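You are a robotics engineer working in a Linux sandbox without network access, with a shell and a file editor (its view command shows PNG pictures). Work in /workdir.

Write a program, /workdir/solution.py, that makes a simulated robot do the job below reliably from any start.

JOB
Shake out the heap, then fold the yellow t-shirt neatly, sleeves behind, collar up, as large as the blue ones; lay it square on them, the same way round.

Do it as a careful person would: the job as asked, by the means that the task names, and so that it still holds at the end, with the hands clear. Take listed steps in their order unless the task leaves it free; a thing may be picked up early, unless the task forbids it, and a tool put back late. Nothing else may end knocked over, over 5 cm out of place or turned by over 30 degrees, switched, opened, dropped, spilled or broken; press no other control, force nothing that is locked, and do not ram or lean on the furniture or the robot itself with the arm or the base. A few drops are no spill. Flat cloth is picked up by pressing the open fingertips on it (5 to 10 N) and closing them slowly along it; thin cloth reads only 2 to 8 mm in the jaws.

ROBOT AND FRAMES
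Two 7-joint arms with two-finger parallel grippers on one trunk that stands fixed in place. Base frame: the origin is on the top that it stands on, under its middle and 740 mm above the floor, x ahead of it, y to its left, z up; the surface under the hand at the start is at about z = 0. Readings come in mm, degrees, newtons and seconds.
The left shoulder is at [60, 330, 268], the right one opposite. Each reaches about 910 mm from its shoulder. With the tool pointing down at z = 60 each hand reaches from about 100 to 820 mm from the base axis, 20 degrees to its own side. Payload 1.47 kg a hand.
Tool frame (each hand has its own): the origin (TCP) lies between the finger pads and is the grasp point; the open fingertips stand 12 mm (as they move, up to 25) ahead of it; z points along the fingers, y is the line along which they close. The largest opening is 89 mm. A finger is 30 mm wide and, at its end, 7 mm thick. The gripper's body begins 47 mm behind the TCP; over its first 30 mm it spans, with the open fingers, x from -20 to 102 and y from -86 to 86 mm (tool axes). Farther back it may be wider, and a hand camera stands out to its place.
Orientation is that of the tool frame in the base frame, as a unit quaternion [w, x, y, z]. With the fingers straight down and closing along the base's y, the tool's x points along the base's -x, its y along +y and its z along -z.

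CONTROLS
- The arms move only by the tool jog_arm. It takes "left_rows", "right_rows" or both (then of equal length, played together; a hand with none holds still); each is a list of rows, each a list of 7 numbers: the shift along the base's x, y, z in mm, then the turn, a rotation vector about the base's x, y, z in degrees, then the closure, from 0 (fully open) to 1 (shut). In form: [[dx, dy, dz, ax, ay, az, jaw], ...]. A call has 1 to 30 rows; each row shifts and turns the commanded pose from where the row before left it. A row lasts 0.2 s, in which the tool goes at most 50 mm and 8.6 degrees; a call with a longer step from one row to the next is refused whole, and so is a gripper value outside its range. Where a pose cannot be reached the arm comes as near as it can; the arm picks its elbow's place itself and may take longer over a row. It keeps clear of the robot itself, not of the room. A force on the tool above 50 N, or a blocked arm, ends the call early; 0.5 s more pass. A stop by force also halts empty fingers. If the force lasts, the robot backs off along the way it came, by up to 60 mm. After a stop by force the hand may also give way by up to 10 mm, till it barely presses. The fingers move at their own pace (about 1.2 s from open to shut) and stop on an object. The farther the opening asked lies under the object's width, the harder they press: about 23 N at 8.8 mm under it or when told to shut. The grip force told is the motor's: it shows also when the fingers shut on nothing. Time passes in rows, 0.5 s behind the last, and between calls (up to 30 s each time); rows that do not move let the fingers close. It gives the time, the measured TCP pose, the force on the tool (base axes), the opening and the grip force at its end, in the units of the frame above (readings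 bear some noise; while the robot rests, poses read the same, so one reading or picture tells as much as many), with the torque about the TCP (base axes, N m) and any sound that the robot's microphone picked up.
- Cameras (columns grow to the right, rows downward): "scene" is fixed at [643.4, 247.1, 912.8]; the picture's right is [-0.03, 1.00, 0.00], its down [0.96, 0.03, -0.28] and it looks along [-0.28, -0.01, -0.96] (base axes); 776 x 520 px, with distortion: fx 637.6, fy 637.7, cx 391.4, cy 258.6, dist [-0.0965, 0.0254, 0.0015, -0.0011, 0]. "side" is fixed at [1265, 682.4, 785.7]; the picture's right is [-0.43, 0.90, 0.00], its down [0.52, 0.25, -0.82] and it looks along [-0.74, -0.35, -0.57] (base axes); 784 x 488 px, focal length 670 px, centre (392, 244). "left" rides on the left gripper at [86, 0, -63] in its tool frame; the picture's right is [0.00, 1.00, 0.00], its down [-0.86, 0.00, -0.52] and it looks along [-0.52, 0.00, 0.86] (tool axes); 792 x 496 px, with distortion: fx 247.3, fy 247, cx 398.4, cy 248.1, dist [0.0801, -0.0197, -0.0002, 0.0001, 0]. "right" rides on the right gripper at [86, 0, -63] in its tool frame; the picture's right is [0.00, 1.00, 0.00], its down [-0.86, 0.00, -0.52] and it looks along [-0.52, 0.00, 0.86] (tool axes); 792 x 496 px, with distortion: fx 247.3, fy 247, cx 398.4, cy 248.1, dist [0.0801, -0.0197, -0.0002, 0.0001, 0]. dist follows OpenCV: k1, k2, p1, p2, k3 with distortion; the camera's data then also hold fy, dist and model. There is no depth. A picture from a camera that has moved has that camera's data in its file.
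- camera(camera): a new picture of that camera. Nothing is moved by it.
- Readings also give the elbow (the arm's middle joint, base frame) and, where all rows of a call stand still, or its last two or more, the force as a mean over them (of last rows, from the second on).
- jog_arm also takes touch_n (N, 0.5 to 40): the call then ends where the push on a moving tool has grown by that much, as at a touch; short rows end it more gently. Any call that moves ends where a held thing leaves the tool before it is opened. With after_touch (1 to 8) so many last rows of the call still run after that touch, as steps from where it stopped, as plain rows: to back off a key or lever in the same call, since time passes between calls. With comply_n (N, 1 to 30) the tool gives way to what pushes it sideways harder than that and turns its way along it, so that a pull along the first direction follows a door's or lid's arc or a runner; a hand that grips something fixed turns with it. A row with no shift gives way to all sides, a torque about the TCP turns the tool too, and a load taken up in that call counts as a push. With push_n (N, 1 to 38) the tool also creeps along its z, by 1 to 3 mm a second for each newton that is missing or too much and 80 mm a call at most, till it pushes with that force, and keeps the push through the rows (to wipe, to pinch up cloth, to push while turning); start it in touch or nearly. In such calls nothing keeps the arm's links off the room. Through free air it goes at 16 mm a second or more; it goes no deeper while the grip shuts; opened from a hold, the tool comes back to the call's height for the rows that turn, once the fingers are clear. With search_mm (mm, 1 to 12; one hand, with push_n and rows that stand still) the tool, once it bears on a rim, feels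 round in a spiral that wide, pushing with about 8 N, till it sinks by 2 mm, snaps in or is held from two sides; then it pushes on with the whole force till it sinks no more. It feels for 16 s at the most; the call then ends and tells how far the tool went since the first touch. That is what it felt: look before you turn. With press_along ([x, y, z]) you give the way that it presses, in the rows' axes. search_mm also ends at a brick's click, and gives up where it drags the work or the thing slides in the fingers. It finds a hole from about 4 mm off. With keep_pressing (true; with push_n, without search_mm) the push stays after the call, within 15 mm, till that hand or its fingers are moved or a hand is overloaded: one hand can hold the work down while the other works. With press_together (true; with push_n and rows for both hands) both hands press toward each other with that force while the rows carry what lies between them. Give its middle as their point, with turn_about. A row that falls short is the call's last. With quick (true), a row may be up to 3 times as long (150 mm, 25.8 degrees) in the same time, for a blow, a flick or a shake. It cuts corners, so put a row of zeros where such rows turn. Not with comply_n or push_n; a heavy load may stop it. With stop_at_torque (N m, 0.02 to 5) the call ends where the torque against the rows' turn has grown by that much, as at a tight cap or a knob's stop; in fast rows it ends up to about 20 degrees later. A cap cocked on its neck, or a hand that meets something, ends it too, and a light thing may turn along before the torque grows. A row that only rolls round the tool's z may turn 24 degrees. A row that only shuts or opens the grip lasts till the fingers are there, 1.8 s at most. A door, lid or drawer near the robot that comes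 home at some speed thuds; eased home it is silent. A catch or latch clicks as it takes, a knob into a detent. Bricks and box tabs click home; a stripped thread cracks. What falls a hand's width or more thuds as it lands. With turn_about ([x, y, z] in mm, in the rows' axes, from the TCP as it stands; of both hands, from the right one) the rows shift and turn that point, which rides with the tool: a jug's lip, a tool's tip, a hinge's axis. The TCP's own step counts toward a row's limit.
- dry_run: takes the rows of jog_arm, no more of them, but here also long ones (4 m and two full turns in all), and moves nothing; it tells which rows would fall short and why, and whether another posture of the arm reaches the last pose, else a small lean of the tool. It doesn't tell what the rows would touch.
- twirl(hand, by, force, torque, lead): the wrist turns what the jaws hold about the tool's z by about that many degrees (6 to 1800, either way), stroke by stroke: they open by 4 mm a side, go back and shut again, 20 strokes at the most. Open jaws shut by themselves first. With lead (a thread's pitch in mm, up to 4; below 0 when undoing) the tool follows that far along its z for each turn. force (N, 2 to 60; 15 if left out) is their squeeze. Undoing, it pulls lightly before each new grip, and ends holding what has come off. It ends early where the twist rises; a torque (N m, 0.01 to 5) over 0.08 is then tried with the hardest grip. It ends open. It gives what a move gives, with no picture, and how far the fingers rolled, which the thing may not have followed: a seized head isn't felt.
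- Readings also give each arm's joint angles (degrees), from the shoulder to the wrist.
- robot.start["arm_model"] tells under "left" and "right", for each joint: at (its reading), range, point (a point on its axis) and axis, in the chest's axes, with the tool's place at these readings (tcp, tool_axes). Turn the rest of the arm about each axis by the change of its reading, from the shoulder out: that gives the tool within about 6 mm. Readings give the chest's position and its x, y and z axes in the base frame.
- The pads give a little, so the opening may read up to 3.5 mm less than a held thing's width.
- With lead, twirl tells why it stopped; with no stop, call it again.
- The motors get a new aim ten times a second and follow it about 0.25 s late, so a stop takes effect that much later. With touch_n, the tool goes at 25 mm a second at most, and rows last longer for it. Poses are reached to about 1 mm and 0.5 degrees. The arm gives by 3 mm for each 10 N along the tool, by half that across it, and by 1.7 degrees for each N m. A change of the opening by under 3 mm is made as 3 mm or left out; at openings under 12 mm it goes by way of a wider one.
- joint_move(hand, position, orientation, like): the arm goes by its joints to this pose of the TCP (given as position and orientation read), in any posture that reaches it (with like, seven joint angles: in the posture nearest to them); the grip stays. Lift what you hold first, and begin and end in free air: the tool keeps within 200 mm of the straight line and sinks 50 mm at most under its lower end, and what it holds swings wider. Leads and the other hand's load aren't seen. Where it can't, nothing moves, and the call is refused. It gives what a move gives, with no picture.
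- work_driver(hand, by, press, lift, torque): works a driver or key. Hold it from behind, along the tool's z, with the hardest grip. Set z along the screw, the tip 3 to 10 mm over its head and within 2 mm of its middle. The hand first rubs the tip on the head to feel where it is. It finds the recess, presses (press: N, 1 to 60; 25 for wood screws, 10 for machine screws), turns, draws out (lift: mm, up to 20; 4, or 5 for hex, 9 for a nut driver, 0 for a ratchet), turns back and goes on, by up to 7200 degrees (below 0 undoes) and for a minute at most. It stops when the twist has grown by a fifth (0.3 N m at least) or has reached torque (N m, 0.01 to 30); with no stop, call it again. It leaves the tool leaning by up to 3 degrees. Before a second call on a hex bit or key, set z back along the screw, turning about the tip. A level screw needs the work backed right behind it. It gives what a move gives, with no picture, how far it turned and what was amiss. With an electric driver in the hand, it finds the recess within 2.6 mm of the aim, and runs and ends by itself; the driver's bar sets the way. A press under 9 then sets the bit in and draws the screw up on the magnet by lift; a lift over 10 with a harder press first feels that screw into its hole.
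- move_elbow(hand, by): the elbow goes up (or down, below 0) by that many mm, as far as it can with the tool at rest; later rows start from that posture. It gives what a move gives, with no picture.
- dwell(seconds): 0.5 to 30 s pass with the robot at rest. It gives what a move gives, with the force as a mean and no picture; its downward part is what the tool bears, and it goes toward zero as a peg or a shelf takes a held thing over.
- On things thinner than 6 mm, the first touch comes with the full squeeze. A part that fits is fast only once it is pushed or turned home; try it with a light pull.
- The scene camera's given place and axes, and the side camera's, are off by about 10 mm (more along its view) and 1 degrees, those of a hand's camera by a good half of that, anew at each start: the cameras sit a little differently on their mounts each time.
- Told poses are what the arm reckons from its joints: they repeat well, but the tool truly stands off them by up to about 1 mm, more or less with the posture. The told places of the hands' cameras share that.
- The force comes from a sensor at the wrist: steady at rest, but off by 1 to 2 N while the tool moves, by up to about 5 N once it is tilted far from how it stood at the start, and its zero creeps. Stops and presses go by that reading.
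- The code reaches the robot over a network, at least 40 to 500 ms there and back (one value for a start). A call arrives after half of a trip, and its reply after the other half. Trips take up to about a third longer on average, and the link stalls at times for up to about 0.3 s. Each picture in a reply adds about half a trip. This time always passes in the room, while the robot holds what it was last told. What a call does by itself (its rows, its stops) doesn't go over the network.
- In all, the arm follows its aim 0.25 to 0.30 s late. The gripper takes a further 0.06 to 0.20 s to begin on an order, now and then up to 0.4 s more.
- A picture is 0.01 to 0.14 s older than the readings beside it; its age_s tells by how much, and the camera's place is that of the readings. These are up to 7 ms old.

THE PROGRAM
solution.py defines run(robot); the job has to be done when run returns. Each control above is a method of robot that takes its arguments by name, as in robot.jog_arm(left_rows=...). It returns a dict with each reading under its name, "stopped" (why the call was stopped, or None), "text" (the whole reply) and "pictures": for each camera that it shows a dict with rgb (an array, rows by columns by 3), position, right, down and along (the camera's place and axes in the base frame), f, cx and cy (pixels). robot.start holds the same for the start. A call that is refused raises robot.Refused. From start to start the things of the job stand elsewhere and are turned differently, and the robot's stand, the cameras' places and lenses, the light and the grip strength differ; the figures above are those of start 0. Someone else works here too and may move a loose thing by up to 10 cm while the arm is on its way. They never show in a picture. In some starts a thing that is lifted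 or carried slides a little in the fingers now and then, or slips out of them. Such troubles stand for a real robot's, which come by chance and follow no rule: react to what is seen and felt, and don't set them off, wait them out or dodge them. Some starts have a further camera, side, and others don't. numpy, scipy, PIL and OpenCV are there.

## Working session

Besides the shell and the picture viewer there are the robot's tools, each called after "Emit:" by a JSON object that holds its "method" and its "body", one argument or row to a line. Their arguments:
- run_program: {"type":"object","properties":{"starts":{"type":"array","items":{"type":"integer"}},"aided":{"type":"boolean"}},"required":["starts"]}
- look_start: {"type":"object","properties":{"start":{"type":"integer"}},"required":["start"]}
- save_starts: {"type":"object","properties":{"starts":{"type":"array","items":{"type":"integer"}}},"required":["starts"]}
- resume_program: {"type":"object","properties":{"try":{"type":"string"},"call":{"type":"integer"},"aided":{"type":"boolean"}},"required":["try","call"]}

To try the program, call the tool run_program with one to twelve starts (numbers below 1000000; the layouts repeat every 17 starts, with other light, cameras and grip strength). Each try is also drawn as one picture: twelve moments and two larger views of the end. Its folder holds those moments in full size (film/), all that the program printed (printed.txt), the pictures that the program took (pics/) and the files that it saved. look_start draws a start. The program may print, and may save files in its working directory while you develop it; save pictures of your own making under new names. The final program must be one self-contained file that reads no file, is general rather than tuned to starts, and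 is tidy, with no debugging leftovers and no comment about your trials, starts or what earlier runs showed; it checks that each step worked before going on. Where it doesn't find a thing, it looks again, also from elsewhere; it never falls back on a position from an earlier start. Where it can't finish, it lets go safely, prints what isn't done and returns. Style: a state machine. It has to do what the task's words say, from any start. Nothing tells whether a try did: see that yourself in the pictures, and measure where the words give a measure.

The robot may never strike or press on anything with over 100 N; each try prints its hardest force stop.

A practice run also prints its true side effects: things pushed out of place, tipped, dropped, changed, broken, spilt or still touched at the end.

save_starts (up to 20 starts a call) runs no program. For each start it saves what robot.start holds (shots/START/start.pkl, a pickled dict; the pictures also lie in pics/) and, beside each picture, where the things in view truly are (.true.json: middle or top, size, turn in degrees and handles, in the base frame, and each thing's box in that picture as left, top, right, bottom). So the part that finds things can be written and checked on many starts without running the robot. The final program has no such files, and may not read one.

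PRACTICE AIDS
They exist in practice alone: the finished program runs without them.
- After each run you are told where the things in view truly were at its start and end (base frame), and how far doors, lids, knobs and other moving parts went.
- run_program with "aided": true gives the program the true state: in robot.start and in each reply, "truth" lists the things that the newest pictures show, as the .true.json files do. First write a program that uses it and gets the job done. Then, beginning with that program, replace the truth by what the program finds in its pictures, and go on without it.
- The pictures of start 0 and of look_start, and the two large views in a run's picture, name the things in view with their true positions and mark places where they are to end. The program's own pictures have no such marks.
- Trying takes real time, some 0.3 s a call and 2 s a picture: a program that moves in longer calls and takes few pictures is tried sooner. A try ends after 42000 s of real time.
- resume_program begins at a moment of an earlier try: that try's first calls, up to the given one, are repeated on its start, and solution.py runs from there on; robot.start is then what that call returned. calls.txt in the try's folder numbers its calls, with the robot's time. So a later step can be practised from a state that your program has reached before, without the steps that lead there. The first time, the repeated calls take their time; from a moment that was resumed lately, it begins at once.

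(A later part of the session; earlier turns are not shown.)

```bash
cd /workdir; sed -n 118,165p src/e_moves.py; echo ------; sed -n 1,290p src/f_plans.py
```

```text
        """How far the points lie from where the fingers find nothing level to press on."""
        return np.minimum(self.free(points, 0, 500), np.abs(self.room.pile.outside(points)))

    def pair_cost(self, left, right):
        """How hard it is for the two hands to go along these paths (..., stages, 3) without the arms meeting."""
        cost = np.array(self.reach["left"].path_cost(left) + self.reach["right"].path_cost(right))
        near = cost < 40
        left, right = self.reach["left"].bones(left[near]), self.reach["right"].bones(right[near])
        cost[near] += (np.maximum(175 - sphere_gaps(left, 0, right, 0).min((1, 2)), 0) / 20) ** 2
        return cost

    # ---- going about with empty hands

    def steps(self, goals):
        """Joint moves that bring the hands to these postures in turn; where they block each other, one steps aside."""
        body, planner = self.body, self.planner

        def orders():
            yield list(goals.items())
            yield list(goals.items())[::-1]
            for hand in HANDS * 3:
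                busy = np.linspace(body.posture(other(hand)), goals[other(hand)], 9)
                refuge = self.aside(hand, busy, False)
                if refuge is not None:
                    yield [(hand, refuge), (other(hand), goals[other(hand)]), (hand, goals[hand])]
            for hand, last in zip(HANDS * 4, np.repeat(HANDS * 2, 2)):
                yield [*((arm, planner.tucked(arm)) for arm in (hand, other(hand))),
                       *((arm, goals[arm]) for arm in (other(last), last))]

        for order in orders():
            stands = {hand: body.posture(hand) for hand in HANDS}
            steps = []
            for hand, goal in order:
                if np.abs(goal - stands[hand]).max() < 0.02:
                    continue
                others = body.arms[other(hand)].spheres(stands[other(hand)][None])[0]
                clear = planner.clearance(hand, goal[None], others)[0] > 4
                route = planner.route(hand, stands[hand], goal, others, HOVER) if clear else None
                if route is None:
                    break
                steps += [(hand, posture) for posture in route]
                stands[hand] = goal
            else:
                return steps
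        raise Trouble("there is no free way for the arms")

    def travel(self, goals):
        """Bring empty hands to these postures, planning anew where an arm comes out otherwise than asked."""
------


# ---------------------------------------------------------------- planning the folds

FLAP_CREEP = 3.0        # a side's fold comes out this much inside the line that the cloth is mirrored about
CREASE_ROLL = 30.0      # the length of cloth that the last fold takes up
STROKE = 28.0           # how far the fingers stroke on after letting go
# The arc of a fold: the shares of the way, of the height and of the hand's turn, and how far the fingers lean back.
FOLD_ARC = ((0.1, 0.48, 0.05, 0), (0.25, 0.9, 0.22, 5), (0.5, 1, 0.6, 14), (0.75, 0.87, 0.9, 20), (0.9, 0.43, 1, 24))


def leaning_key(place, yaw, back, base, loose, roam=(0, 0, 0, 0)):
    """A key with the fingers leaning along back. Far from the arm's foot the reach decides the lean instead."""
    forced = easy_lean(place - base)
    return Key(place, yaw, np.add(loose, (forced, forced, 0)), back * max(1 - forced / 30, 0), roam)


def closing_keys(place, yaw, ahead, base, swing=15, stroke=STROKE):
    """Set the cloth down with the fingers leaning back, stroke on ahead and leave."""
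    down = leaning_key(place, yaw, -24 * ahead, base, (26, 26, swing))
    beyond = place + stroke * ahead
    return [down, Key(beyond + 2 * UP, yaw, lean=down.lean), leaning_key(beyond + HOVER * UP, yaw, -12 * ahead, base, (35, 35, swing + 10))]


def fold_keys(grip, yaw, base, target, highest, pull):
    """Carry an edge over to the target, turning it as its mirror image turns and pulling it along the crease.
    The arc is as low as lets the cloth peel off the table without dragging."""
    way = target - grip.held
    height, crease = min(0.8 * max(norm(way[:2]) / 2, 28), highest), bearing(way) + 90
    twist, ahead = wrap(2 * (crease - bearing(grip.outward) - 90)), heading(2 * crease - bearing(grip.outward))
    arc = [leaning_key(grip.held + share * way + rise * height * UP + min(5 * share, 1) * pull, yaw + turned * twist,
                       -lean * ahead, base, (12 + lean + 0.12 * rise * height, 28, 15 + abs(twist) / 6))
           for share, rise, turned, lean in FOLD_ARC]
    return arc + closing_keys(target + pull / 2, yaw + twist, ahead, base, 15 + abs(twist) / 9)


def side_profile(outline, frame, side):
    """Places up the shirt, and how far out its edge lies at each."""
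    ups = np.arange(14, 432, 8.0)
    return ups, np.array([outline.extent(frame.at((0, up)), side * frame.side) for up in ups])


def hem_line(outline, frame, outs):
    """How far up the frame the hem lies, at these distances from the middle."""
    return 100 - np.median([outline.extent(frame.at((out, 100)), -frame.up) for out in outs])


class Folder:
    """Plans the folds from the shirt's outline."""

    def __init__(self, handler, size):
        self.handler, self.size = handler, size

    def plan(self, targets):
        """The course that takes one grip or two to their targets, or None."""
        for _, grips in self.handler.hands_for(list(targets)):
            course = self.handler.plan(grips, lambda hand, yaw: fold_keys(
                grips[hand], yaw, self.handler.bases[hand], *targets[grips[hand]]))
            if course:
                return course
        return None

    def side(self, outline, frame, side, line, second):
        """Courses that fold a side in along a line: by its hem and its sleeve, at once if both hands can reach,
        or else by where it still sticks out most."""
        ups, outs = side_profile(outline, frame, side)
        hem = hem_line(outline, frame, side * (line - np.array([15, 30]))) + 16
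        sleeve, worst = (outs - 500 * (np.abs(ups - SLEEVE_TIP[1] - 5) > 55)).argmax(), (outs - ups / 20).argmax()
        edges = [(outline.extent(frame.at((0, hem)), side * frame.side), hem, 9, 11),
                 (outs[sleeve] - 3, ups[sleeve], 11, 11 + 12 * second)]
        edges = ([edge for edge in edges if edge[0] > line + 28]
                 or [(outs[worst], ups[worst] + 6, np.clip((outs[worst] - line) / 2.2, 8, 11), 13)])
        targets = {}
        for out, up, depth, height in edges:
            grip = Grip(frame.at((side * out, up)) + 3 * UP, side * frame.side, depth)
            held = side * frame.local(grip.held)[0]
            targets[grip] = frame.at((side * min(2 * (line + FLAP_CREEP) - held, held - 10), up)) + height * UP, 100, 0 * UP
        both = self.plan(targets)
        courses = [both] if both or len(targets) == 1 else [self.plan({grip: targets[grip]}) for grip in targets]
        if not all(courses):
            raise NoWay("the arms cannot fold the side in where the shirt lies")
        return courses

    def half(self, outline, frame):
        """The course that brings the shoulders over onto the hem, and where the folded shirt will lie."""
        (ups, right), (_, left) = (side_profile(outline, frame, side) for side in (1, -1))
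        slope, offset = np.polyfit(ups[2:-3], (right - left)[2:-3] / 2, 1)
        frame = Frame(frame.at((offset, 0)), frame.angle - np.degrees(slope))
        hem = hem_line(outline, frame, (-80, -40, 0, 40, 80))
        top = 200 + np.mean([outline.extent(frame.at((side * NECK_SIDE[0], 200)), frame.up) for side in (1, -1)])
        crease = min(top - self.size[1], (hem + top) / 2) - CREASE_ROLL / 2
        targets = {}
        for side in (1, -1):
            outward = heading(frame.angle - 45 * side)
            grip = Grip(outline.tip(frame.at((side * self.size[0] / 2, top - 25)), outward) + 6 * UP, outward, 13)
            out, up = frame.local(grip.held)
            targets[grip] = frame.at((out, 2 * crease - up)) + 22 * UP, 68, 10 * side * frame.side
        course = self.plan(targets)
        if course is None:
            raise NoWay("the arms cannot fold the shirt in half where it lies")
        return course, Box(frame.at((0, crease - self.size[1] / 2 + 18)), frame.angle + 180, self.size)

    def cost(self, frames):
        """Roughly how hard the three folds are for shirts that lie flat in these frames."""
        def paths(held, targets):
            return [frames.at([a, np.add(a, b) / 2, b]) + [[0, 0, 5], [0, 0, 60], [0, 0, 15]] for a, b in zip(held, targets)]

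        def both(a, b):
            return np.minimum(self.handler.pair_cost(a, b), self.handler.pair_cost(b, a))

        cost = both(*paths([(85, 425), (-85, 425)], [(85, 20), (-85, 20)]))
        for side in (1, -1):
            pair = paths([(side * 150, 16), (side * 235, 345)], [(side * 30, 16), (side * -55, 345)])
            singly = sum(np.minimum(*(reach.path_cost(path) for reach in self.handler.reach.values())) for path in pair)
            cost = cost + np.minimum(both(*pair), singly + HANDLING)
        return cost


# ---------------------------------------------------------------- planning the way of the folded shirt to the pile

PACKET_HEIGHT = 20.0
DRAW_UP_TO = 300.0
DRAG = 25.0             # the folded shirt is drawn this far along the pile after it is set down, to straighten it
SHOULDER_DEPTH = 22.0   # the hem may show from under the shoulders, so the jaws must reach well in to hold both
GYRATION = 86.0         # how far from its middle the friction under the folded shirt acts
SPREAD = 4.0            # each of two hands pulls this far outward to keep the edge between them taut


def line_angle(left, right):
    """How far the line from the right hand to the left one is turned from that of the shoulders."""
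    return wrap(bearing(left - right) - 90)


Gate = collections.namedtuple("Gate", "hand middle way")


def gateway(feet, start, goal):
    """The gate between the pole and an arm's foot that a way leads through, and its direction there; or None."""
    for hand, foot in feet.items():
        across = unit(np.cross(UP, foot))
        before, after = across @ start, across @ goal
        if before * after < 0 and -10 < (start + (goal - start) * before / (before - after)) @ unit(foot) < norm(foot) + 150:
            return Gate(hand, foot / 2, across * np.sign(after))
    return None


def trailed(packet, held, target):
    """Where a folded shirt comes to lie that is drawn straight to a target by one point: it follows like a trailer."""
    lever, way = at_height(held - packet.origin, 0), at_height(target - held, 0)
    askew = np.radians(wrap(bearing(way) - bearing(lever)))
    turn = askew - 2 * np.arctan(np.tan(askew / 2) * np.exp(-norm(way) * norm(lever) / (GYRATION ** 2 + lever @ lever)))
    return Box(target - spin(turn * UP) @ lever, packet.angle + np.degrees(turn), packet.size)


Move = collections.namedtuple("Move", "course goal lifted")


class Carrier:
    """The hands draw the folded shirt onto the pile by an edge. Where they cannot, they lift it by its shoulders
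    and lay it down, crease first, on the pile or short of it, from where it can be drawn on."""
    LANDINGS = ((0, 0), (0, 0), (40, 0), (80, 0), (120, 25), (120, -25), (250, 0))      # how short, how much turned

    def __init__(self, handler, size):
        self.handler, self.room, self.size = handler, handler.room, size

    def misfit(self, packet):
        """How far the worst edge of the folded shirt lies from the pile's."""
        corners = self.room.pile.local(packet.corners())
        return max(np.abs(corners.max(0) - self.size / 2).max(), np.abs(corners.min(0) + self.size / 2).max())

    def cost(self, packets):
        """Roughly how hard it is to lift folded shirts that lie so, with the hands the right way round for the pile."""
        pile, costs = self.room.pile, []
        for side in (1, -1):
            left, right = (packets.at([(out, 100), (out, -50), (out, -95)]) + np.outer([10, 190, 280], UP)
                           for out in (85 * side, -85 * side))
            crossed = np.maximum(abs(line_angle(side * pile.side, 0 * UP)) - 80, 0) / 15
            costs.append(self.handler.pair_cost(left, right) + crossed ** 2)
        return np.minimum(*costs) + norm(packets.origin - pile.origin) / 400

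    def grip(self, edge, outward, depth):
        """A grip of the folded shirt's edge; None where the fingers would meet a flank of the pile."""
        outside = self.room.pile.outside(edge - np.outer([-10, depth, 2 * depth + 10], outward))
        on_pile = outside[-1] < -10
        return Grip(edge + (10 + on_pile * self.room.pile.height) * UP, outward, depth, 25) if on_pile or outside.min() > 25 else None

    def edge_grips(self, outline, packet):
        """Grips along the upper edge."""
        edges = [packet.at((out, outline.extent(packet.at((out, 0)), packet.up)))
                 for out in np.linspace(-1, 1, 9) * min(packet.size[0] / 2 - 32, 75)]
        return list(filter(None, (self.grip(edge, packet.up, 15) for edge in edges)))

    def shoulder_holds(self, outline, packet):
        """Ways for the hands to take the two corners at the collar."""
        ways = {side: heading(packet.angle - 45 * side) for side in (1, -1)}
        corners = [self.grip(outline.tip(packet.at(packet.size / 2 * (side, 1)), way), way, SHOULDER_DEPTH) for side, way in ways.items()]
        holds = self.handler.hands_for(corners) if all(corners) else []
        return [grips for cost, grips in holds if cost < holds[0][0] + 12 and self.handler.plan(grips, lambda hand, yaw: [])]

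    def plan(self, outline, packet):
        """The next move toward the pile."""
        pile, misfit, draw = self.room.pile, self.misfit(packet), self.draw(outline, packet)
        if draw and self.misfit(draw.goal) < 0.3 * misfit + 12 and misfit < DRAW_UP_TO:
            return draw
        for (short, turn), grips in itertools.product(self.LANDINGS, self.shoulder_holds(outline, packet)):
            goal = Box(pile.origin + short * heading(pile.angle + turn / 2), pile.angle + turn, packet.size)
            if self.misfit(goal) < max(misfit - 20, 20) and self.has_room(goal):
                course = self.handler.plan(grips, functools.partial(self.lift_keys, grips, packet, goal))
                if course and (not short or self.draw(drawn(goal.corners()), goal)):
                    return Move(course, goal, True)
        if draw:
            return draw
        raise NoWay("the arms cannot bring the folded shirt to the pile from there")

    def has_room(self, packets):
        edges = np.r_[CORNERS, (CORNERS + np.roll(CORNERS, 1, 0)) / 2] * packets.size / 2
        return self.handler.free(packets.at(edges), 30, 500).min() > -12

    def lift_keys(self, grips, packet, goal, hand, yaw):
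        """Lift till the shirt hangs, set its crease down just beyond the goal's far edge and draw it down into place.
        It passes a gate edge on; the arm that has to reach round the pole follows, and keeps its wrist near the gate."""
        grip, base, ground = grips[hand], self.handler.bases[hand], self.room.ground
        local, line = packet.local(grip.held), line_angle(grips["left"].held, grips["right"].held)
        hang, turn = packet.size[1] / 2 + local[1], wrap(line + goal.angle - packet.angle) - line
        low, far, near = ground(packet.origin), ground(goal.at((0, -80))), ground(goal.at(local))
        top, gate = hang + max(low, far) + 25, gateway(self.handler.bases, packet.origin, goal.at((0, 60)))

        def key(frame, turned, back, z, roam=(0, 0, 0, 0)):
            place = frame.at(local + [SPREAD * np.sign(local[0]), -back]) + z * UP
            beyond = at_height(place - gate.middle, 0) if gate and gate.hand != hand and frame is goal else 0 * UP
            return Key(place, yaw + turned, np.array([15, 28, 25]) + np.array([0.2, 0.14, 0.1]) * z + easy_lean(place - base) * np.array([1, 1, 0]),
                       unit(beyond) * min(0.15 * norm(beyond), 45), roam)

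        keys = [key(packet, 0, 0.2 * hang, 0.35 * hang + low), key(packet, 0, 0.7 * hang, 0.9 * hang + low, (20, 20, 0, 6)),
                key(packet, 0, 0.9 * hang, top, (50, 50, 0, 15))]
        for step in (-130, 0) if gate else ():
            turned = line_angle(gate.way if gate.hand == "left" else -gate.way, 0 * UP) - line
            keys.append(key(Frame(gate.middle + step * gate.way, packet.angle + turned), turned, local[1], top + 30, (90, 90, 40, 35)))
        keys += [key(goal, turn, hang + DRAG, top, (12, 12, 8, 4)), key(goal, turn, hang + DRAG, 0.88 * hang + far),
                 key(goal, turn, 0.55 * hang + DRAG, 0.45 * hang + max(far, near)), key(goal, turn, 10 + DRAG, near + 34)]
        ahead = heading(bearing(grip.outward) + turn)
        return keys + closing_keys(key(goal, turn, -4, near + 18).position, yaw + turn, ahead, base, 35, 0.8 * grip.opening)

    def draw(self, outline, packet):
        """The move that best draws the shirt toward the pile; or None."""
        rated = []
        for cost, grips, start, goal in self.draws(outline, packet):
            end = goal.facing(goal.angle + packet.angle - start.angle)
            if self.misfit(end) < self.misfit(packet) - 5 and self.has_room(start.toward(goal, np.linspace(0.1, 1, 10))):
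                rated.append((cost + (self.misfit(end) / 8) ** 2, grips, start, goal, end))
        for _, grips, start, goal, end in sorted(rated, key=by_cost)[:6]:
            for _, taken in self.handler.hands_for(grips):
                course = self.handler.plan(taken, functools.partial(self.draw_keys, taken, start, goal))
                if course and course.strain < 6:
                    return Move(course, end, False)
        return None

    def draws(self, outline, packet):
        """Ways to draw the shirt by two points of an edge or, a short way, by one:
        their cost, the grips, and the shirt with that edge up before and after."""
        pile = self.room.pile
        for quarter in (0, 90, 180, 270):
            start, goal = (box.facing(box.angle + quarter) for box in (packet, Box(pile.origin, pile.angle, self.size)))
            grips = self.edge_grips(outline, start)
            goal = Box(goal.at((0, np.clip((goal.size - start.size)[1] / 2, 0, 10))), goal.angle, start.size)
            if len(grips) > 1 and self.can_steer(start, goal, grips[0], grips[-1]):
                yield 0, [grips[0], grips[-1]], start, goal
            for grip in grips:
                target = goal.at(start.local(grip.held))
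                for _ in range(3):
                    target = target + 0.8 * (goal.origin - trailed(start, grip.held, target).origin)
                way = at_height(target - grip.held, 0)
                if norm(way) < 280 and min(unit(way) @ start.up, unit(way) @ unit(grip.held - start.origin)) > 0.6:
                    cost = 3 + norm(way) / 20 + (start.local(grip.held)[0] / 40) ** 2 + 3 * (quarter == 0)
                    yield cost, [grip], start, trailed(start, grip.held, target)

    @staticmethod
    def can_steer(start, goal, *grips):
        """Whether both grips pull, and neither would have to push, on the arc from start to goal."""
        stage = start.toward(goal, np.float64(0.01))
        (aside, ahead), ends = start.local(stage.origin), start.local(np.array([grip.held for grip in grips]))
        moment = GYRATION ** 2 * np.radians(stage.angle - start.angle) + ends[0, 1] * aside
        return np.ptp(ends[:, 0]) > 105 and ends[0, 0] * ahead < moment < ends[1, 0] * ahead and abs(aside) < 0.7 * ahead

    def draw_keys(self, grips, start, goal, hand, yaw):
        """Raise the edge to just over the pile and draw it along: by two hands on an arc, by one straight."""
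        grip, base = grips[hand], self.handler.bases[hand]
        local, shares = start.local(grip.held), np.linspace(0, 1, 3 + int(norm(goal.origin - start.origin) / 80))
        stages = start.toward(goal, shares)
        places = (stages.at([local + [SPREAD * np.sign(local[0]), 0]])[:, 0] if len(grips) == 2
```

```bash
cd /workdir; sed -n 290,500p src/f_plans.py; cat src/g_eyes.py
```

```text
        places = (stages.at([local + [SPREAD * np.sign(local[0]), 0]])[:, 0] if len(grips) == 2
                  else start.at(local) + np.outer(shares, goal.at(local) - start.at(local))) + (self.room.pile.height + 18) * UP
        keys = [leaning_key(place, yaw + angle - start.angle, -20 * heading(angle), base, (25, 28, 25))
                for place, angle in zip(places[:-1], stages.angle)]
        return keys + closing_keys(places[-1], yaw + stages.angle[-1] - start.angle, goal.up, base, 25)


# ---------------------------------------------------------------- planning where and how the shirt is laid out

SLACK, DIAGONAL = 20.0, 40.0    # the hands are so much wider apart than the cloth lies; they hold its corners at this slant


class Hold:
    """A way to hold the shirt up: how near it brings it to lying flat, how far apart the hands are at most,
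    how far and how wide the cloth hangs, where on the laid cloth it is likely to be taken next,
    and how far it is drawn along in laying it down."""

    def __init__(self, worth, span, hang, width, next_grips, trail=None):
        self.worth, self.span, self.hang, self.width, self.next_grips = worth, span, hang, width, next_grips
        self.trail = trail or hang + 70


# By the parts in the hands: hem corners (H), sleeve tips (S), shoulders (A).
HOLDS = {"HH": Hold(1.0, 315, 450, 340, [(150, 15), (-150, 15)]),
         "AA": Hold(0.62, 300, 410, 400, [(150, 400), (-150, 400)]),
         "SS": Hold(0.55, 460, 380, 400, [(120, 370), (-120, 370)]),
         "AS": Hold(0.55, 380, 400, 400, [(140, 390), (-140, 390)]),
         "HS": Hold(0.5, 460, 380, 440, [(170, 60), (100, 340)]),
         "AH": Hold(0.42, 450, 380, 440, [(170, 60), (100, 340)])}
ONE_HAND = Hold(0.25, 0, 520, 220, [(0, 40), (0, 480)])
# Only the hem is laid out, wherever there is room, for the hands to swap its corners.
SWAP = Hold(0.93, 315, 450, 340, HOLDS["HH"].next_grips, trail=210)


class Laying:
    """A way to lay out the hanging cloth by drawing it along: the spot, the side of it (1, -1) at which
    the left hand ends, and the share of the cloth's length that it is lifted by. May stand for many spots."""
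    SHARES = np.array([1, 0.7, 0.35, 0.08, 0])

    def __init__(self, room, hold, spot, side, lift):
        self.room, self.hold, self.spot, self.side, self.lift = room, hold, spot, side, lift

    def end(self, hand):
        return self.side if hand == "left" else -self.side

    def footprint(self):
        """Points on which the cloth should come to lie."""
        hold = self.hold
        return self.spot.at(ring(0 * UP, 0.6)[:, :2] * (hold.width + 100 * (hold.span > 0), hold.trail) + (0, hold.trail / 2 - 30))

    def path(self, hand, span):
        """A hand's places from the top down."""
        outs = self.end(hand) * (span + SLACK * (self.SHARES > 0)) / 2 * (span > 0)
        places = self.spot.at(np.c_[outs, 15 + np.minimum(self.SHARES * (self.hold.hang + 70), self.hold.trail)])
        heights = np.maximum(self.SHARES * self.lift * self.hold.hang, self.room.ground(places)) + 8 + 4 * (self.SHARES > 0)
        return places + heights[..., None] * UP

    def keys(self, bases, grips, span, hand, yaw):
        """Rise in three keys, move apart, come down the path, stroke on and leave.
        The jaws turn square to the hanging cloth, and then to the slant at which a corner is laid down."""
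        grip, base, path = grips[hand], bases[hand], self.path(hand, span)
        middle, top = np.mean([grip.held for grip in grips.values()], 0), self.path(hand, 0)[0]
        if len(grips) == 2:
            line = line_angle(grips["left"].held, grips["right"].held)
            turn, slant = line_angle(self.side * self.spot.side, 0 * UP) - line, DIAGONAL * self.end(hand)
            square = turn + wrap(2 * (line - yaw - 90)) / 2
        else:
            turn, slant = wrap(bearing(path[-1] - base) - bearing(grip.held - base)), 0
            square = turn + wrap(2 * (self.spot.angle - yaw - 90 - turn)) / 2
        out = unit(grip.held - middle) * np.clip(norm(grip.held - middle) - 4, 0, span / 2)
        gate, swing = gateway(bases, middle, top), 0 if self.hold in (HOLDS["HH"], SWAP) else 35
        centres = middle + np.outer([0.1, 0.55, 1], top - middle)
        if gate:
            centres[:2] = middle, gate.middle
        keys = [Key(at_height(centre + spin(np.radians(share * turn) * UP) @ out, height * top[2]), yaw + share * square,
                    (85 * height, 40 * height + 35, 45 + swing), roam=roam)
                for centre, share, height, roam in zip(centres, (0.1, 0.55, 1), (0.3, 0.8, 1),
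                                                       ((30, 30, 30, 10), (110, 110, 60, 35), (25, 25, 10, 15)))]
        keys.append(Key(path[0], yaw + square))
        keys += [Key(place, yaw + square + (1 - share) * slant, (roll, pitch + easy_lean(path[-1] - base) / 2, 20 + 35 * share + swing))
                 for place, share, roll, pitch in zip(path[1:], self.SHARES[1:], (75, 55, 35), (60, 55, 40))]
        return keys + closing_keys(path[-1], yaw + square + slant, heading(self.spot.angle + 180 + slant), base, 15 + swing)


TRUNK = pattern({1: 115, -1: 115})      # the part of the shirt that stays where it is when the sides are folded in


class Spots:
    """Places all over the table for laying the shirt out. The grips end near a spot's origin, the cloth trails up."""

    def __init__(self, handler, folder, carrier):
        self.handler, self.folder, self.carrier, room, size = handler, folder, carrier, handler.room, carrier.size
        u, v, angle = np.meshgrid(np.arange(room.end - TABLE_LENGTH, room.end, 30.0),
                                  np.arange(room.wall - TABLE_DEPTH, room.wall, 30.0), np.arange(0, 360, 12.0))
        frames = Frame(u.reshape(-1, 1) * room.axes[0] + v.reshape(-1, 1) * room.axes[1], angle.ravel())
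        usable = handler.free(frames.at([(0, 20), (0, 150), (0, 260)]), 0, 500).min(1) > 30
        self.frames = frames = frames[usable]
        outline = pattern()[::3]
        beyond = np.maximum(np.abs(outline[:, 0]) - 135, 0)
        gaps = handler.free(frames.at(outline), 0.7 * beyond, beyond)
        cramped = (np.maximum(25 - gaps, 0) / 14) ** 2 + (np.maximum(25 - handler.free(frames.at(outline)), 0) / 50) ** 2
        roomy = (cramped.max(1) < 40) & (handler.free(frames.at(TRUNK[::3])).min(1) > 0)
        frames = frames[roomy]
        folded = Box(frames.at((0, size[1] / 2 - 10)), frames.angle + 180, size)
        costs = np.full(u.size, 80.0)
        costs[np.flatnonzero(usable)[roomy]] = np.minimum(cramped.max(1)[roomy] + folder.cost(frames) + carrier.cost(folded), 80)
        nearby = ndi.uniform_filter(costs.reshape(u.shape), 3, mode=["nearest", "nearest", "wrap"])
        self.folding = (0.6 * costs + 0.4 * nearby.ravel())[usable]   # how hard the rest of the job is from each spot
        self.holding = {hold: self.holding_after(hold) for hold in (*HOLDS.values(), ONE_HAND)}
        self.home, self.again = self.frames[self.folding.argmin()], {}
        self.weigh(0)
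        proven = np.zeros(len(self.folding))
        for _ in range(12):
            spot = self.home
            if proven[self.nearness(spot).argmax()] > 0.5:
                break
            with contextlib.suppress(NoWay):
                self.rehearse(spot)
                proven += self.nearness(spot)

    def holding_after(self, hold):
        """How hard it is to take the cloth next, after this hold: with the left hand at the first grip, and at the second."""
        places = self.frames.at(hold.next_grips) + 8 * UP
        shaky = (np.maximum(45 - self.handler.footing(places), 0) ** 2).sum(1) / (40 if hold is HOLDS["HH"] else 200)
        return np.minimum([self.handler.pair_cost(places[:, [k]], places[:, [1 - k]]) + shaky for k in (0, 1)], 60)

    def nearness(self, frame, reach=60.0):
        apart = norm(self.frames.origin - frame.origin) ** 2 + (4 * wrap(self.frames.angle - frame.angle)) ** 2
        return np.exp(-apart / reach ** 2)

    def rehearse(self, frame):
        """Plan the folds and the way to the pile in full for a shirt that lies flat in this frame.
        The spots round it count as easier or harder from then on."""
        folds, courses, line = {}, [], self.carrier.size[0] / 2
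        try:
            if self.handler.free(frame.at(TRUNK)).min() < -12:
                raise NoWay("the shirt does not lie on the bare table")
            for side in (1, -1):
                courses += self.folder.side(drawn(frame.at(pattern(folds))), frame, side, line, bool(folds))
                folds[side] = line
            course, packet = self.folder.half(drawn(frame.at(pattern(folds))), frame)
            courses.append(course)
            while self.carrier.misfit(packet) > 10:
                if len(courses) > 8:
                    raise NoWay("the way to the pile is too long from there")
                move = self.carrier.plan(drawn(packet.corners()), packet)
                courses, packet = courses + [move.course], move.goal
        except NoWay:
            self.weigh(25 * self.nearness(frame, 80))
            raise
        self.weigh((sum(max(course.strain - 3, 0) + 4 for course in courses) - 26) * self.nearness(frame))

    def weigh(self, extra):
        """Add to the cost of folding at each spot. Then reckon the best spot anew, and the cost of going on from each
        by another laying. The side at which the left hand must end for the back to come up stays the same
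        from one laying to the next, unless the hem is laid so that the hands can swap corners."""
        hem, hands = HOLDS["HH"], dict.fromkeys(HANDS)
        self.folding = self.folding + extra
        last = {side: self.layings(hands, hem, {side: self.folding})[0] for side in (1, -1)}
        least, best = min(last.values(), key=by_cost)
        self.folding, self.home, left = self.folding - least, best.spot, {side: last[side][0] - least for side in last}

        def again():
            return {face: HANDLING + np.minimum(self.holding[hem][0] + left[face], self.holding[hem][1] + left[-face]) for face in (1, -1)}

        worse = -best.side
        swapping = {side: again()[side * worse] for side in (1, -1)}
        left[worse] = min(left[worse], *(self.layings(hands, hold, swapping)[0][0] for hold in (hem, SWAP)))
        self.again = again()

    def liking(self, hold, sureness, keeping_side):
        """How much is left to do after a laying from this hold, at each spot, by the side at which the left hand ends."""
        holding = self.holding[HOLDS["HH"] if hold is SWAP else hold]
        if hold not in (HOLDS["HH"], SWAP):
            astray = norm(self.frames.at((0, 240)) - self.home.at((0, 240)))
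            return dict.fromkeys((1, -1), 0.7 * holding.min(0) + 0.1 * holding.max(0) + astray / 50)
        flat = 0 if hold is SWAP else 0.7 if sureness == 1 else 0.25
        after = {1: flat * np.minimum(self.folding, self.again[1]) + (1 - flat) * self.again[1], -1: self.again[-1]}
        return {side: sureness * ((after[side * keeping_side] if keeping_side else (after[1] + after[-1]) / 2) - HANDLING)
                + (1 - sureness) * holding.min(0) for side in (1, -1)}

    def layings(self, grips, hold, liking):
        """A few different layings, the best first, with their costs.
        Liking gives more cost for each spot, by the side of it at which the left hand ends."""
        handler, frames, hands = self.handler, self.frames, list(grips)
        footprint = np.stack(np.meshgrid(np.linspace(-0.5, 0.5, 4) * hold.width, np.linspace(0, max(hold.trail - 50, 330), 5)), -1)
        gaps = handler.free(frames.at(footprint.reshape(-1, 2)), 18, 500 if hold is SWAP else 25)
        cramped = (np.maximum(30 - gaps, 0) ** 2).mean(1) / 60
        starts = frames.at([(-hold.span / 2, hold.trail + 15), (hold.span / 2, hold.trail + 15)])
        cramped += (np.maximum(60 - handler.room.from_walls(starts), 0) ** 2).sum(1) / 300
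        direct = all(grip and not gateway(handler.bases, grip.held, self.home.at((0, 240))) for grip in grips.values())
        options = []
        for side in list(liking)[:len(hands)]:
            base = cramped + liking[side]
            near = np.argsort(base)[:2500]
            for lift, low in ((1, 0), (0.87, 3.5), (0.74, 14)):
                paths = {hand: Laying(handler.room, hold, frames[near], side, lift).path(hand, hold.span)[:, [0, 1, 2, 4]] for hand in hands}
                for hand, path in paths.items() if direct else ():
                    rise = grips[hand].held + np.array([[0.1, 0.1, 0.3], [0.55, 0.55, 0.8]]) * (path[:, :1] - grips[hand].held)
                    paths[hand] = np.concatenate([rise, path], 1)
                hard = handler.pair_cost(paths["left"], paths["right"]) if len(hands) == 2 else handler.reach[hands[0]].path_cost(paths[hands[0]])
                cost = base[near] + low + hard + 60 * (hard > 36)
                options += [(cost[i], Laying(handler.room, hold, frames[near[i]], side, lift)) for i in np.argsort(cost)[:80]]
        chosen, tried = [], []
        for cost, laying in sorted(options, key=by_cost):
            path = laying.path(hands[0], hold.span)
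            if len(chosen) < 5 and all(norm(path - earlier).max() > 70 for earlier in tried):
                tried.append(path)
                chosen.append((cost, laying))
        return chosen


# ---------------------------------------------------------------- finding the things

PILE_HEIGHT = 41.0
ROUNDING = np.array([10.0, 16.0])    # its rounded edges make the pile look so much smaller than it is
SKEW = 2.0                          # a blue shirt's sides run this much askew of its middle line
COLLAR_CONTRAST = 0.06


def ring(centre, radius):
    """Points on a disc."""
    return at_height(centre, 0) + heading(137.5 * np.arange(60)) * radius * np.sqrt(np.linspace(0, 1, 60))[:, None]


class Eyes:
    """Finds the shirt and the pile, and looks again from elsewhere where they do not show in full."""

    def __init__(self, handler):
        self.handler, self.room = handler, handler.room
        self.first_sight = None     # the pile and its outline as they were found, and the vantage that they were seen from

    def search(self, colour, least, name):
        """Look over the table, part by part, till a patch of this colour shows. Gives points on it."""
        room = self.room
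        views, looks = [self.handler.view(camera) for camera in ("scene", *HANDS)], 0
        for _ in range(10):
            chart = Chart(room.table.origin, 840, views, room, 20, step=4)
            outline = chart.outline(colour, least)
            if outline:
                return outline.points
            cells, unseen = chart.cells[::12, ::12], chart.source[::12, ::12] < 0
            on_table = room.on_table(cells) > 20
            near = norm(cells[on_table][:, None] - cells[on_table]) < 280
            part = near[(near @ ((unseen[on_table] + 0.1) * 0.1 ** looks)).argmax()]
            looks = looks + part
            views = self.handler.survey(cells[on_table][part])[:2] + views[:7]
        raise Unfinished(f"{name} cannot be found")

    def hidden_rim(self, chart, outline):
        beyond = outline.rim - 12 * outline.inward
        return beyond[chart.hidden(beyond) & (self.handler.free(beyond, 500, 500) > 0)]

    def shirt(self, points, height, views=None):
        """The shirt's outline and the views that show it. It is looked for at the points first, or in these views."""
        earlier = []
        for attempt in range(5):
            views = views or self.handler.survey(points)
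            chart = Chart(points.mean(0), 540, views[:2] + earlier + views[2:], self.room, height)
            outline = chart.outline(yellowness, 6000)
            if outline is None:
                points, views = self.search(yellowness, 5000, "the yellow shirt"), None
                continue
            hidden, astray = self.hidden_rim(chart, outline), norm(outline.centre - at_height(points.mean(0), 0)) > 140
            if attempt >= 2 or not (astray or len(hidden) > 4):
                return outline, views[:2] + earlier
            points = np.r_[outline.points[::len(outline.points) // 60], hidden[::len(hidden) // 25 + 1]]
            earlier, views = views[:2] + earlier, None
        raise Trouble("the yellow shirt does not show from near")

    def overhead(self, centre, vantage=None):
        """A vantage as straight above a folded shirt as can be, unless one is given, and the views from there."""
        points = ring(centre, 175) + 30 * UP
        vantage = vantage or self.handler.vantage(points, plumb=True)
        return vantage, self.handler.survey(points, vantage)

    def pile_chart(self, views, centre):
        return Chart(centre, 330, views, self.room, PILE_HEIGHT - 4, draped=False)

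    def find_pile(self):
        """Measure the pile. The dark band of its neckline tells which way round it lies."""
        centre, sights = self.search(blueness, 12000, "the pile of blue shirts").mean(0), []
        for _ in range(6):
            vantage, views = self.overhead(centre)
            chart = self.pile_chart(views, centre)
            outline = chart.outline(blueness, 12000)
            if outline is None:
                centre = self.search(blueness, 12000, "the pile of blue shirts").mean(0)
                continue
            box = outline.box(views[0].position, PILE_HEIGHT)
            facings = [Box(box.origin, box.angle + SKEW, box.size, box.height).facing(box.angle + turn) for turn in (0, 90, 180, 270)]
            contrasts = np.array([find_collar(views, pile, (0, pile.size[1] / 2), PILE_HEIGHT)[0] for pile in facings])
            doubt = (max(0.04 - np.diff(np.sort(contrasts))[-1], 0) * 100
                     + (chart.at(chart.source, outline.rim - 12 * outline.inward) != 0).mean() * 10
                     + max(0.92 - outline.area / box.size.prod(), 0) * 20 + norm(outline.centre - centre) / 60)
            sights.append((doubt, facings[contrasts.argmax()], outline, vantage))
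            centre = outline.centre
            if doubt < 0.2 + 0.3 * len(sights):
                break
        if not sights:
            raise Trouble("the pile does not show from near")
        self.first_sight = min(sights, key=by_cost)[1:]
        self.room.pile = self.first_sight[0]

    def follow_pile(self):
        """Look at the pile again from where it was first seen; it has moved as its bare edges have. Gives the views."""
        (first, outline, vantage), pile = self.first_sight, self.room.pile
        views = self.overhead(pile.origin, vantage)[1]
        chart = self.pile_chart(views[:1], pile.origin)
        blue = ndi.binary_opening(chart.merged(blueness) > 0) & chart.near_table
        covered = (chart.merged(yellowness) > 0) | (chart.source < 0)
        both = ndi.binary_fill_holes(ndi.binary_closing(blue | covered, iterations=3))
        bare = chart.cells[blue & ~ndi.binary_erosion(both) & ~ndi.binary_dilation(covered, iterations=3)][::4]
        if len(bare) > 10:
            fit = fit_pattern(outline, pile.local(bare), [first])
            self.room.pile = Box(pile.at(fit.local(first.origin)), pile.angle + first.angle - fit.angle, pile.size, pile.height)
        return views

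    def aim(self, hand, grip, outline, height):
        """How far the cloth lies off its outline round a grip, as the hand sees it from just above.
        Where the outline does not fit, as on a high heap, the cloth must at least end near the fingers."""
        chart = Chart(grip.middle, 85, [self.handler.view(hand)], self.room, height, step=1.5)
        yellow = np.sign(chart.merged(yellowness, 0))
        near = (chart.source >= 0) & (np.abs(outline.inside(chart.cells)) < 32)
        cells, signs = chart.cells[near][::2], yellow[near][::2]
        weights = np.exp(-(norm((cells - grip.middle)[:, :2]) / 60) ** 2)
        line = np.arange(-18, 19, 1.5)
        shifts = np.stack(np.meshgrid(line, line, [0.0]), -1).reshape(-1, 3)
        wrong = np.clip(0.5 - signs * outline.inside(cells - shifts[:, None]) / 4, 0, 1) @ weights / (weights.sum() + 1)
        best = (wrong + norm(shifts) / 1500).argmin()
        if wrong[best] < 0.16:
            return shifts[best]
        across = chart.at(yellow, grip.held + np.outer(np.arange(0, 90, 6), grip.outward))
        if across[0] < 0 or across.min() > 0:
            raise Trouble("the shirt does not lie as it was seen")
        return 0 * UP

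    def face(self, frame):
        """Look at the open shirt's neck: 1 where its back is up, -1 where the front neckline shows."""
        views = self.handler.survey(ring(frame.at((0, LENGTH - 40)), 90))
        return -1 if find_collar(views[:2], frame, (0, LENGTH), 5)[0] > COLLAR_CONTRAST else 1


# ---------------------------------------------------------------- judging how the shirt lies

class Spread:
    """How well the shirt is spread out, by its outline. Its face is 1 with the back up, -1 with the front up
    and 0 where that cannot be told."""

    def __init__(self, outline, slack):
        self.area, self.frame, self.open, self.flat, self.face = outline.area, None, False, False, 0
        if outline.area < 120000:
            return
        points = pattern()
        guesses = [Frame(outline.centre - 0.52 * LENGTH * heading(angle), angle) for angle in range(0, 360, 30)]
        self.frame = frame = fit_pattern(outline, points, guesses)
        depths, (out, up) = outline.inside(frame.at(points)), np.abs(points).T
        trunk = (out < 120) | ((up > 55) & (up < 245))
        self.open = np.percentile(np.abs(depths[trunk]), 85) < 25
        seen = frame.local(outline.rim)
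        self.flaws = [np.abs(depths[trunk]).max() / 20,
                      max(-seen[:, 1].min(), seen[:, 1].max() - LENGTH) / 18,
                      (SLEEVE_TIP[0] - min(seen[:, 0].max(), -seen[:, 0].min())) / 55,
                      -depths[up < 60].min() / 45,
                      (170000 - outline.area) / 18000]
        self.flat = max(self.flaws) < slack


def packet_flaws(outline, views, packet, size, height):
    """What keeps the folded shirt from being neat; each is over 1 where it will not do."""
    contrast, shift = find_collar(views, packet, (0, packet.size[1] / 2), height, 30)
    return {"size": np.abs(packet.size - size).max() / 20,
            "sticking out": packet.outside(outline.rim).max() / 14,
            "corners": -outline.inside(packet.corners()).min() / 40,
            "collar": max(COLLAR_CONTRAST / 2 / max(contrast, 1e-3), abs(shift[0]) / 27)}
```

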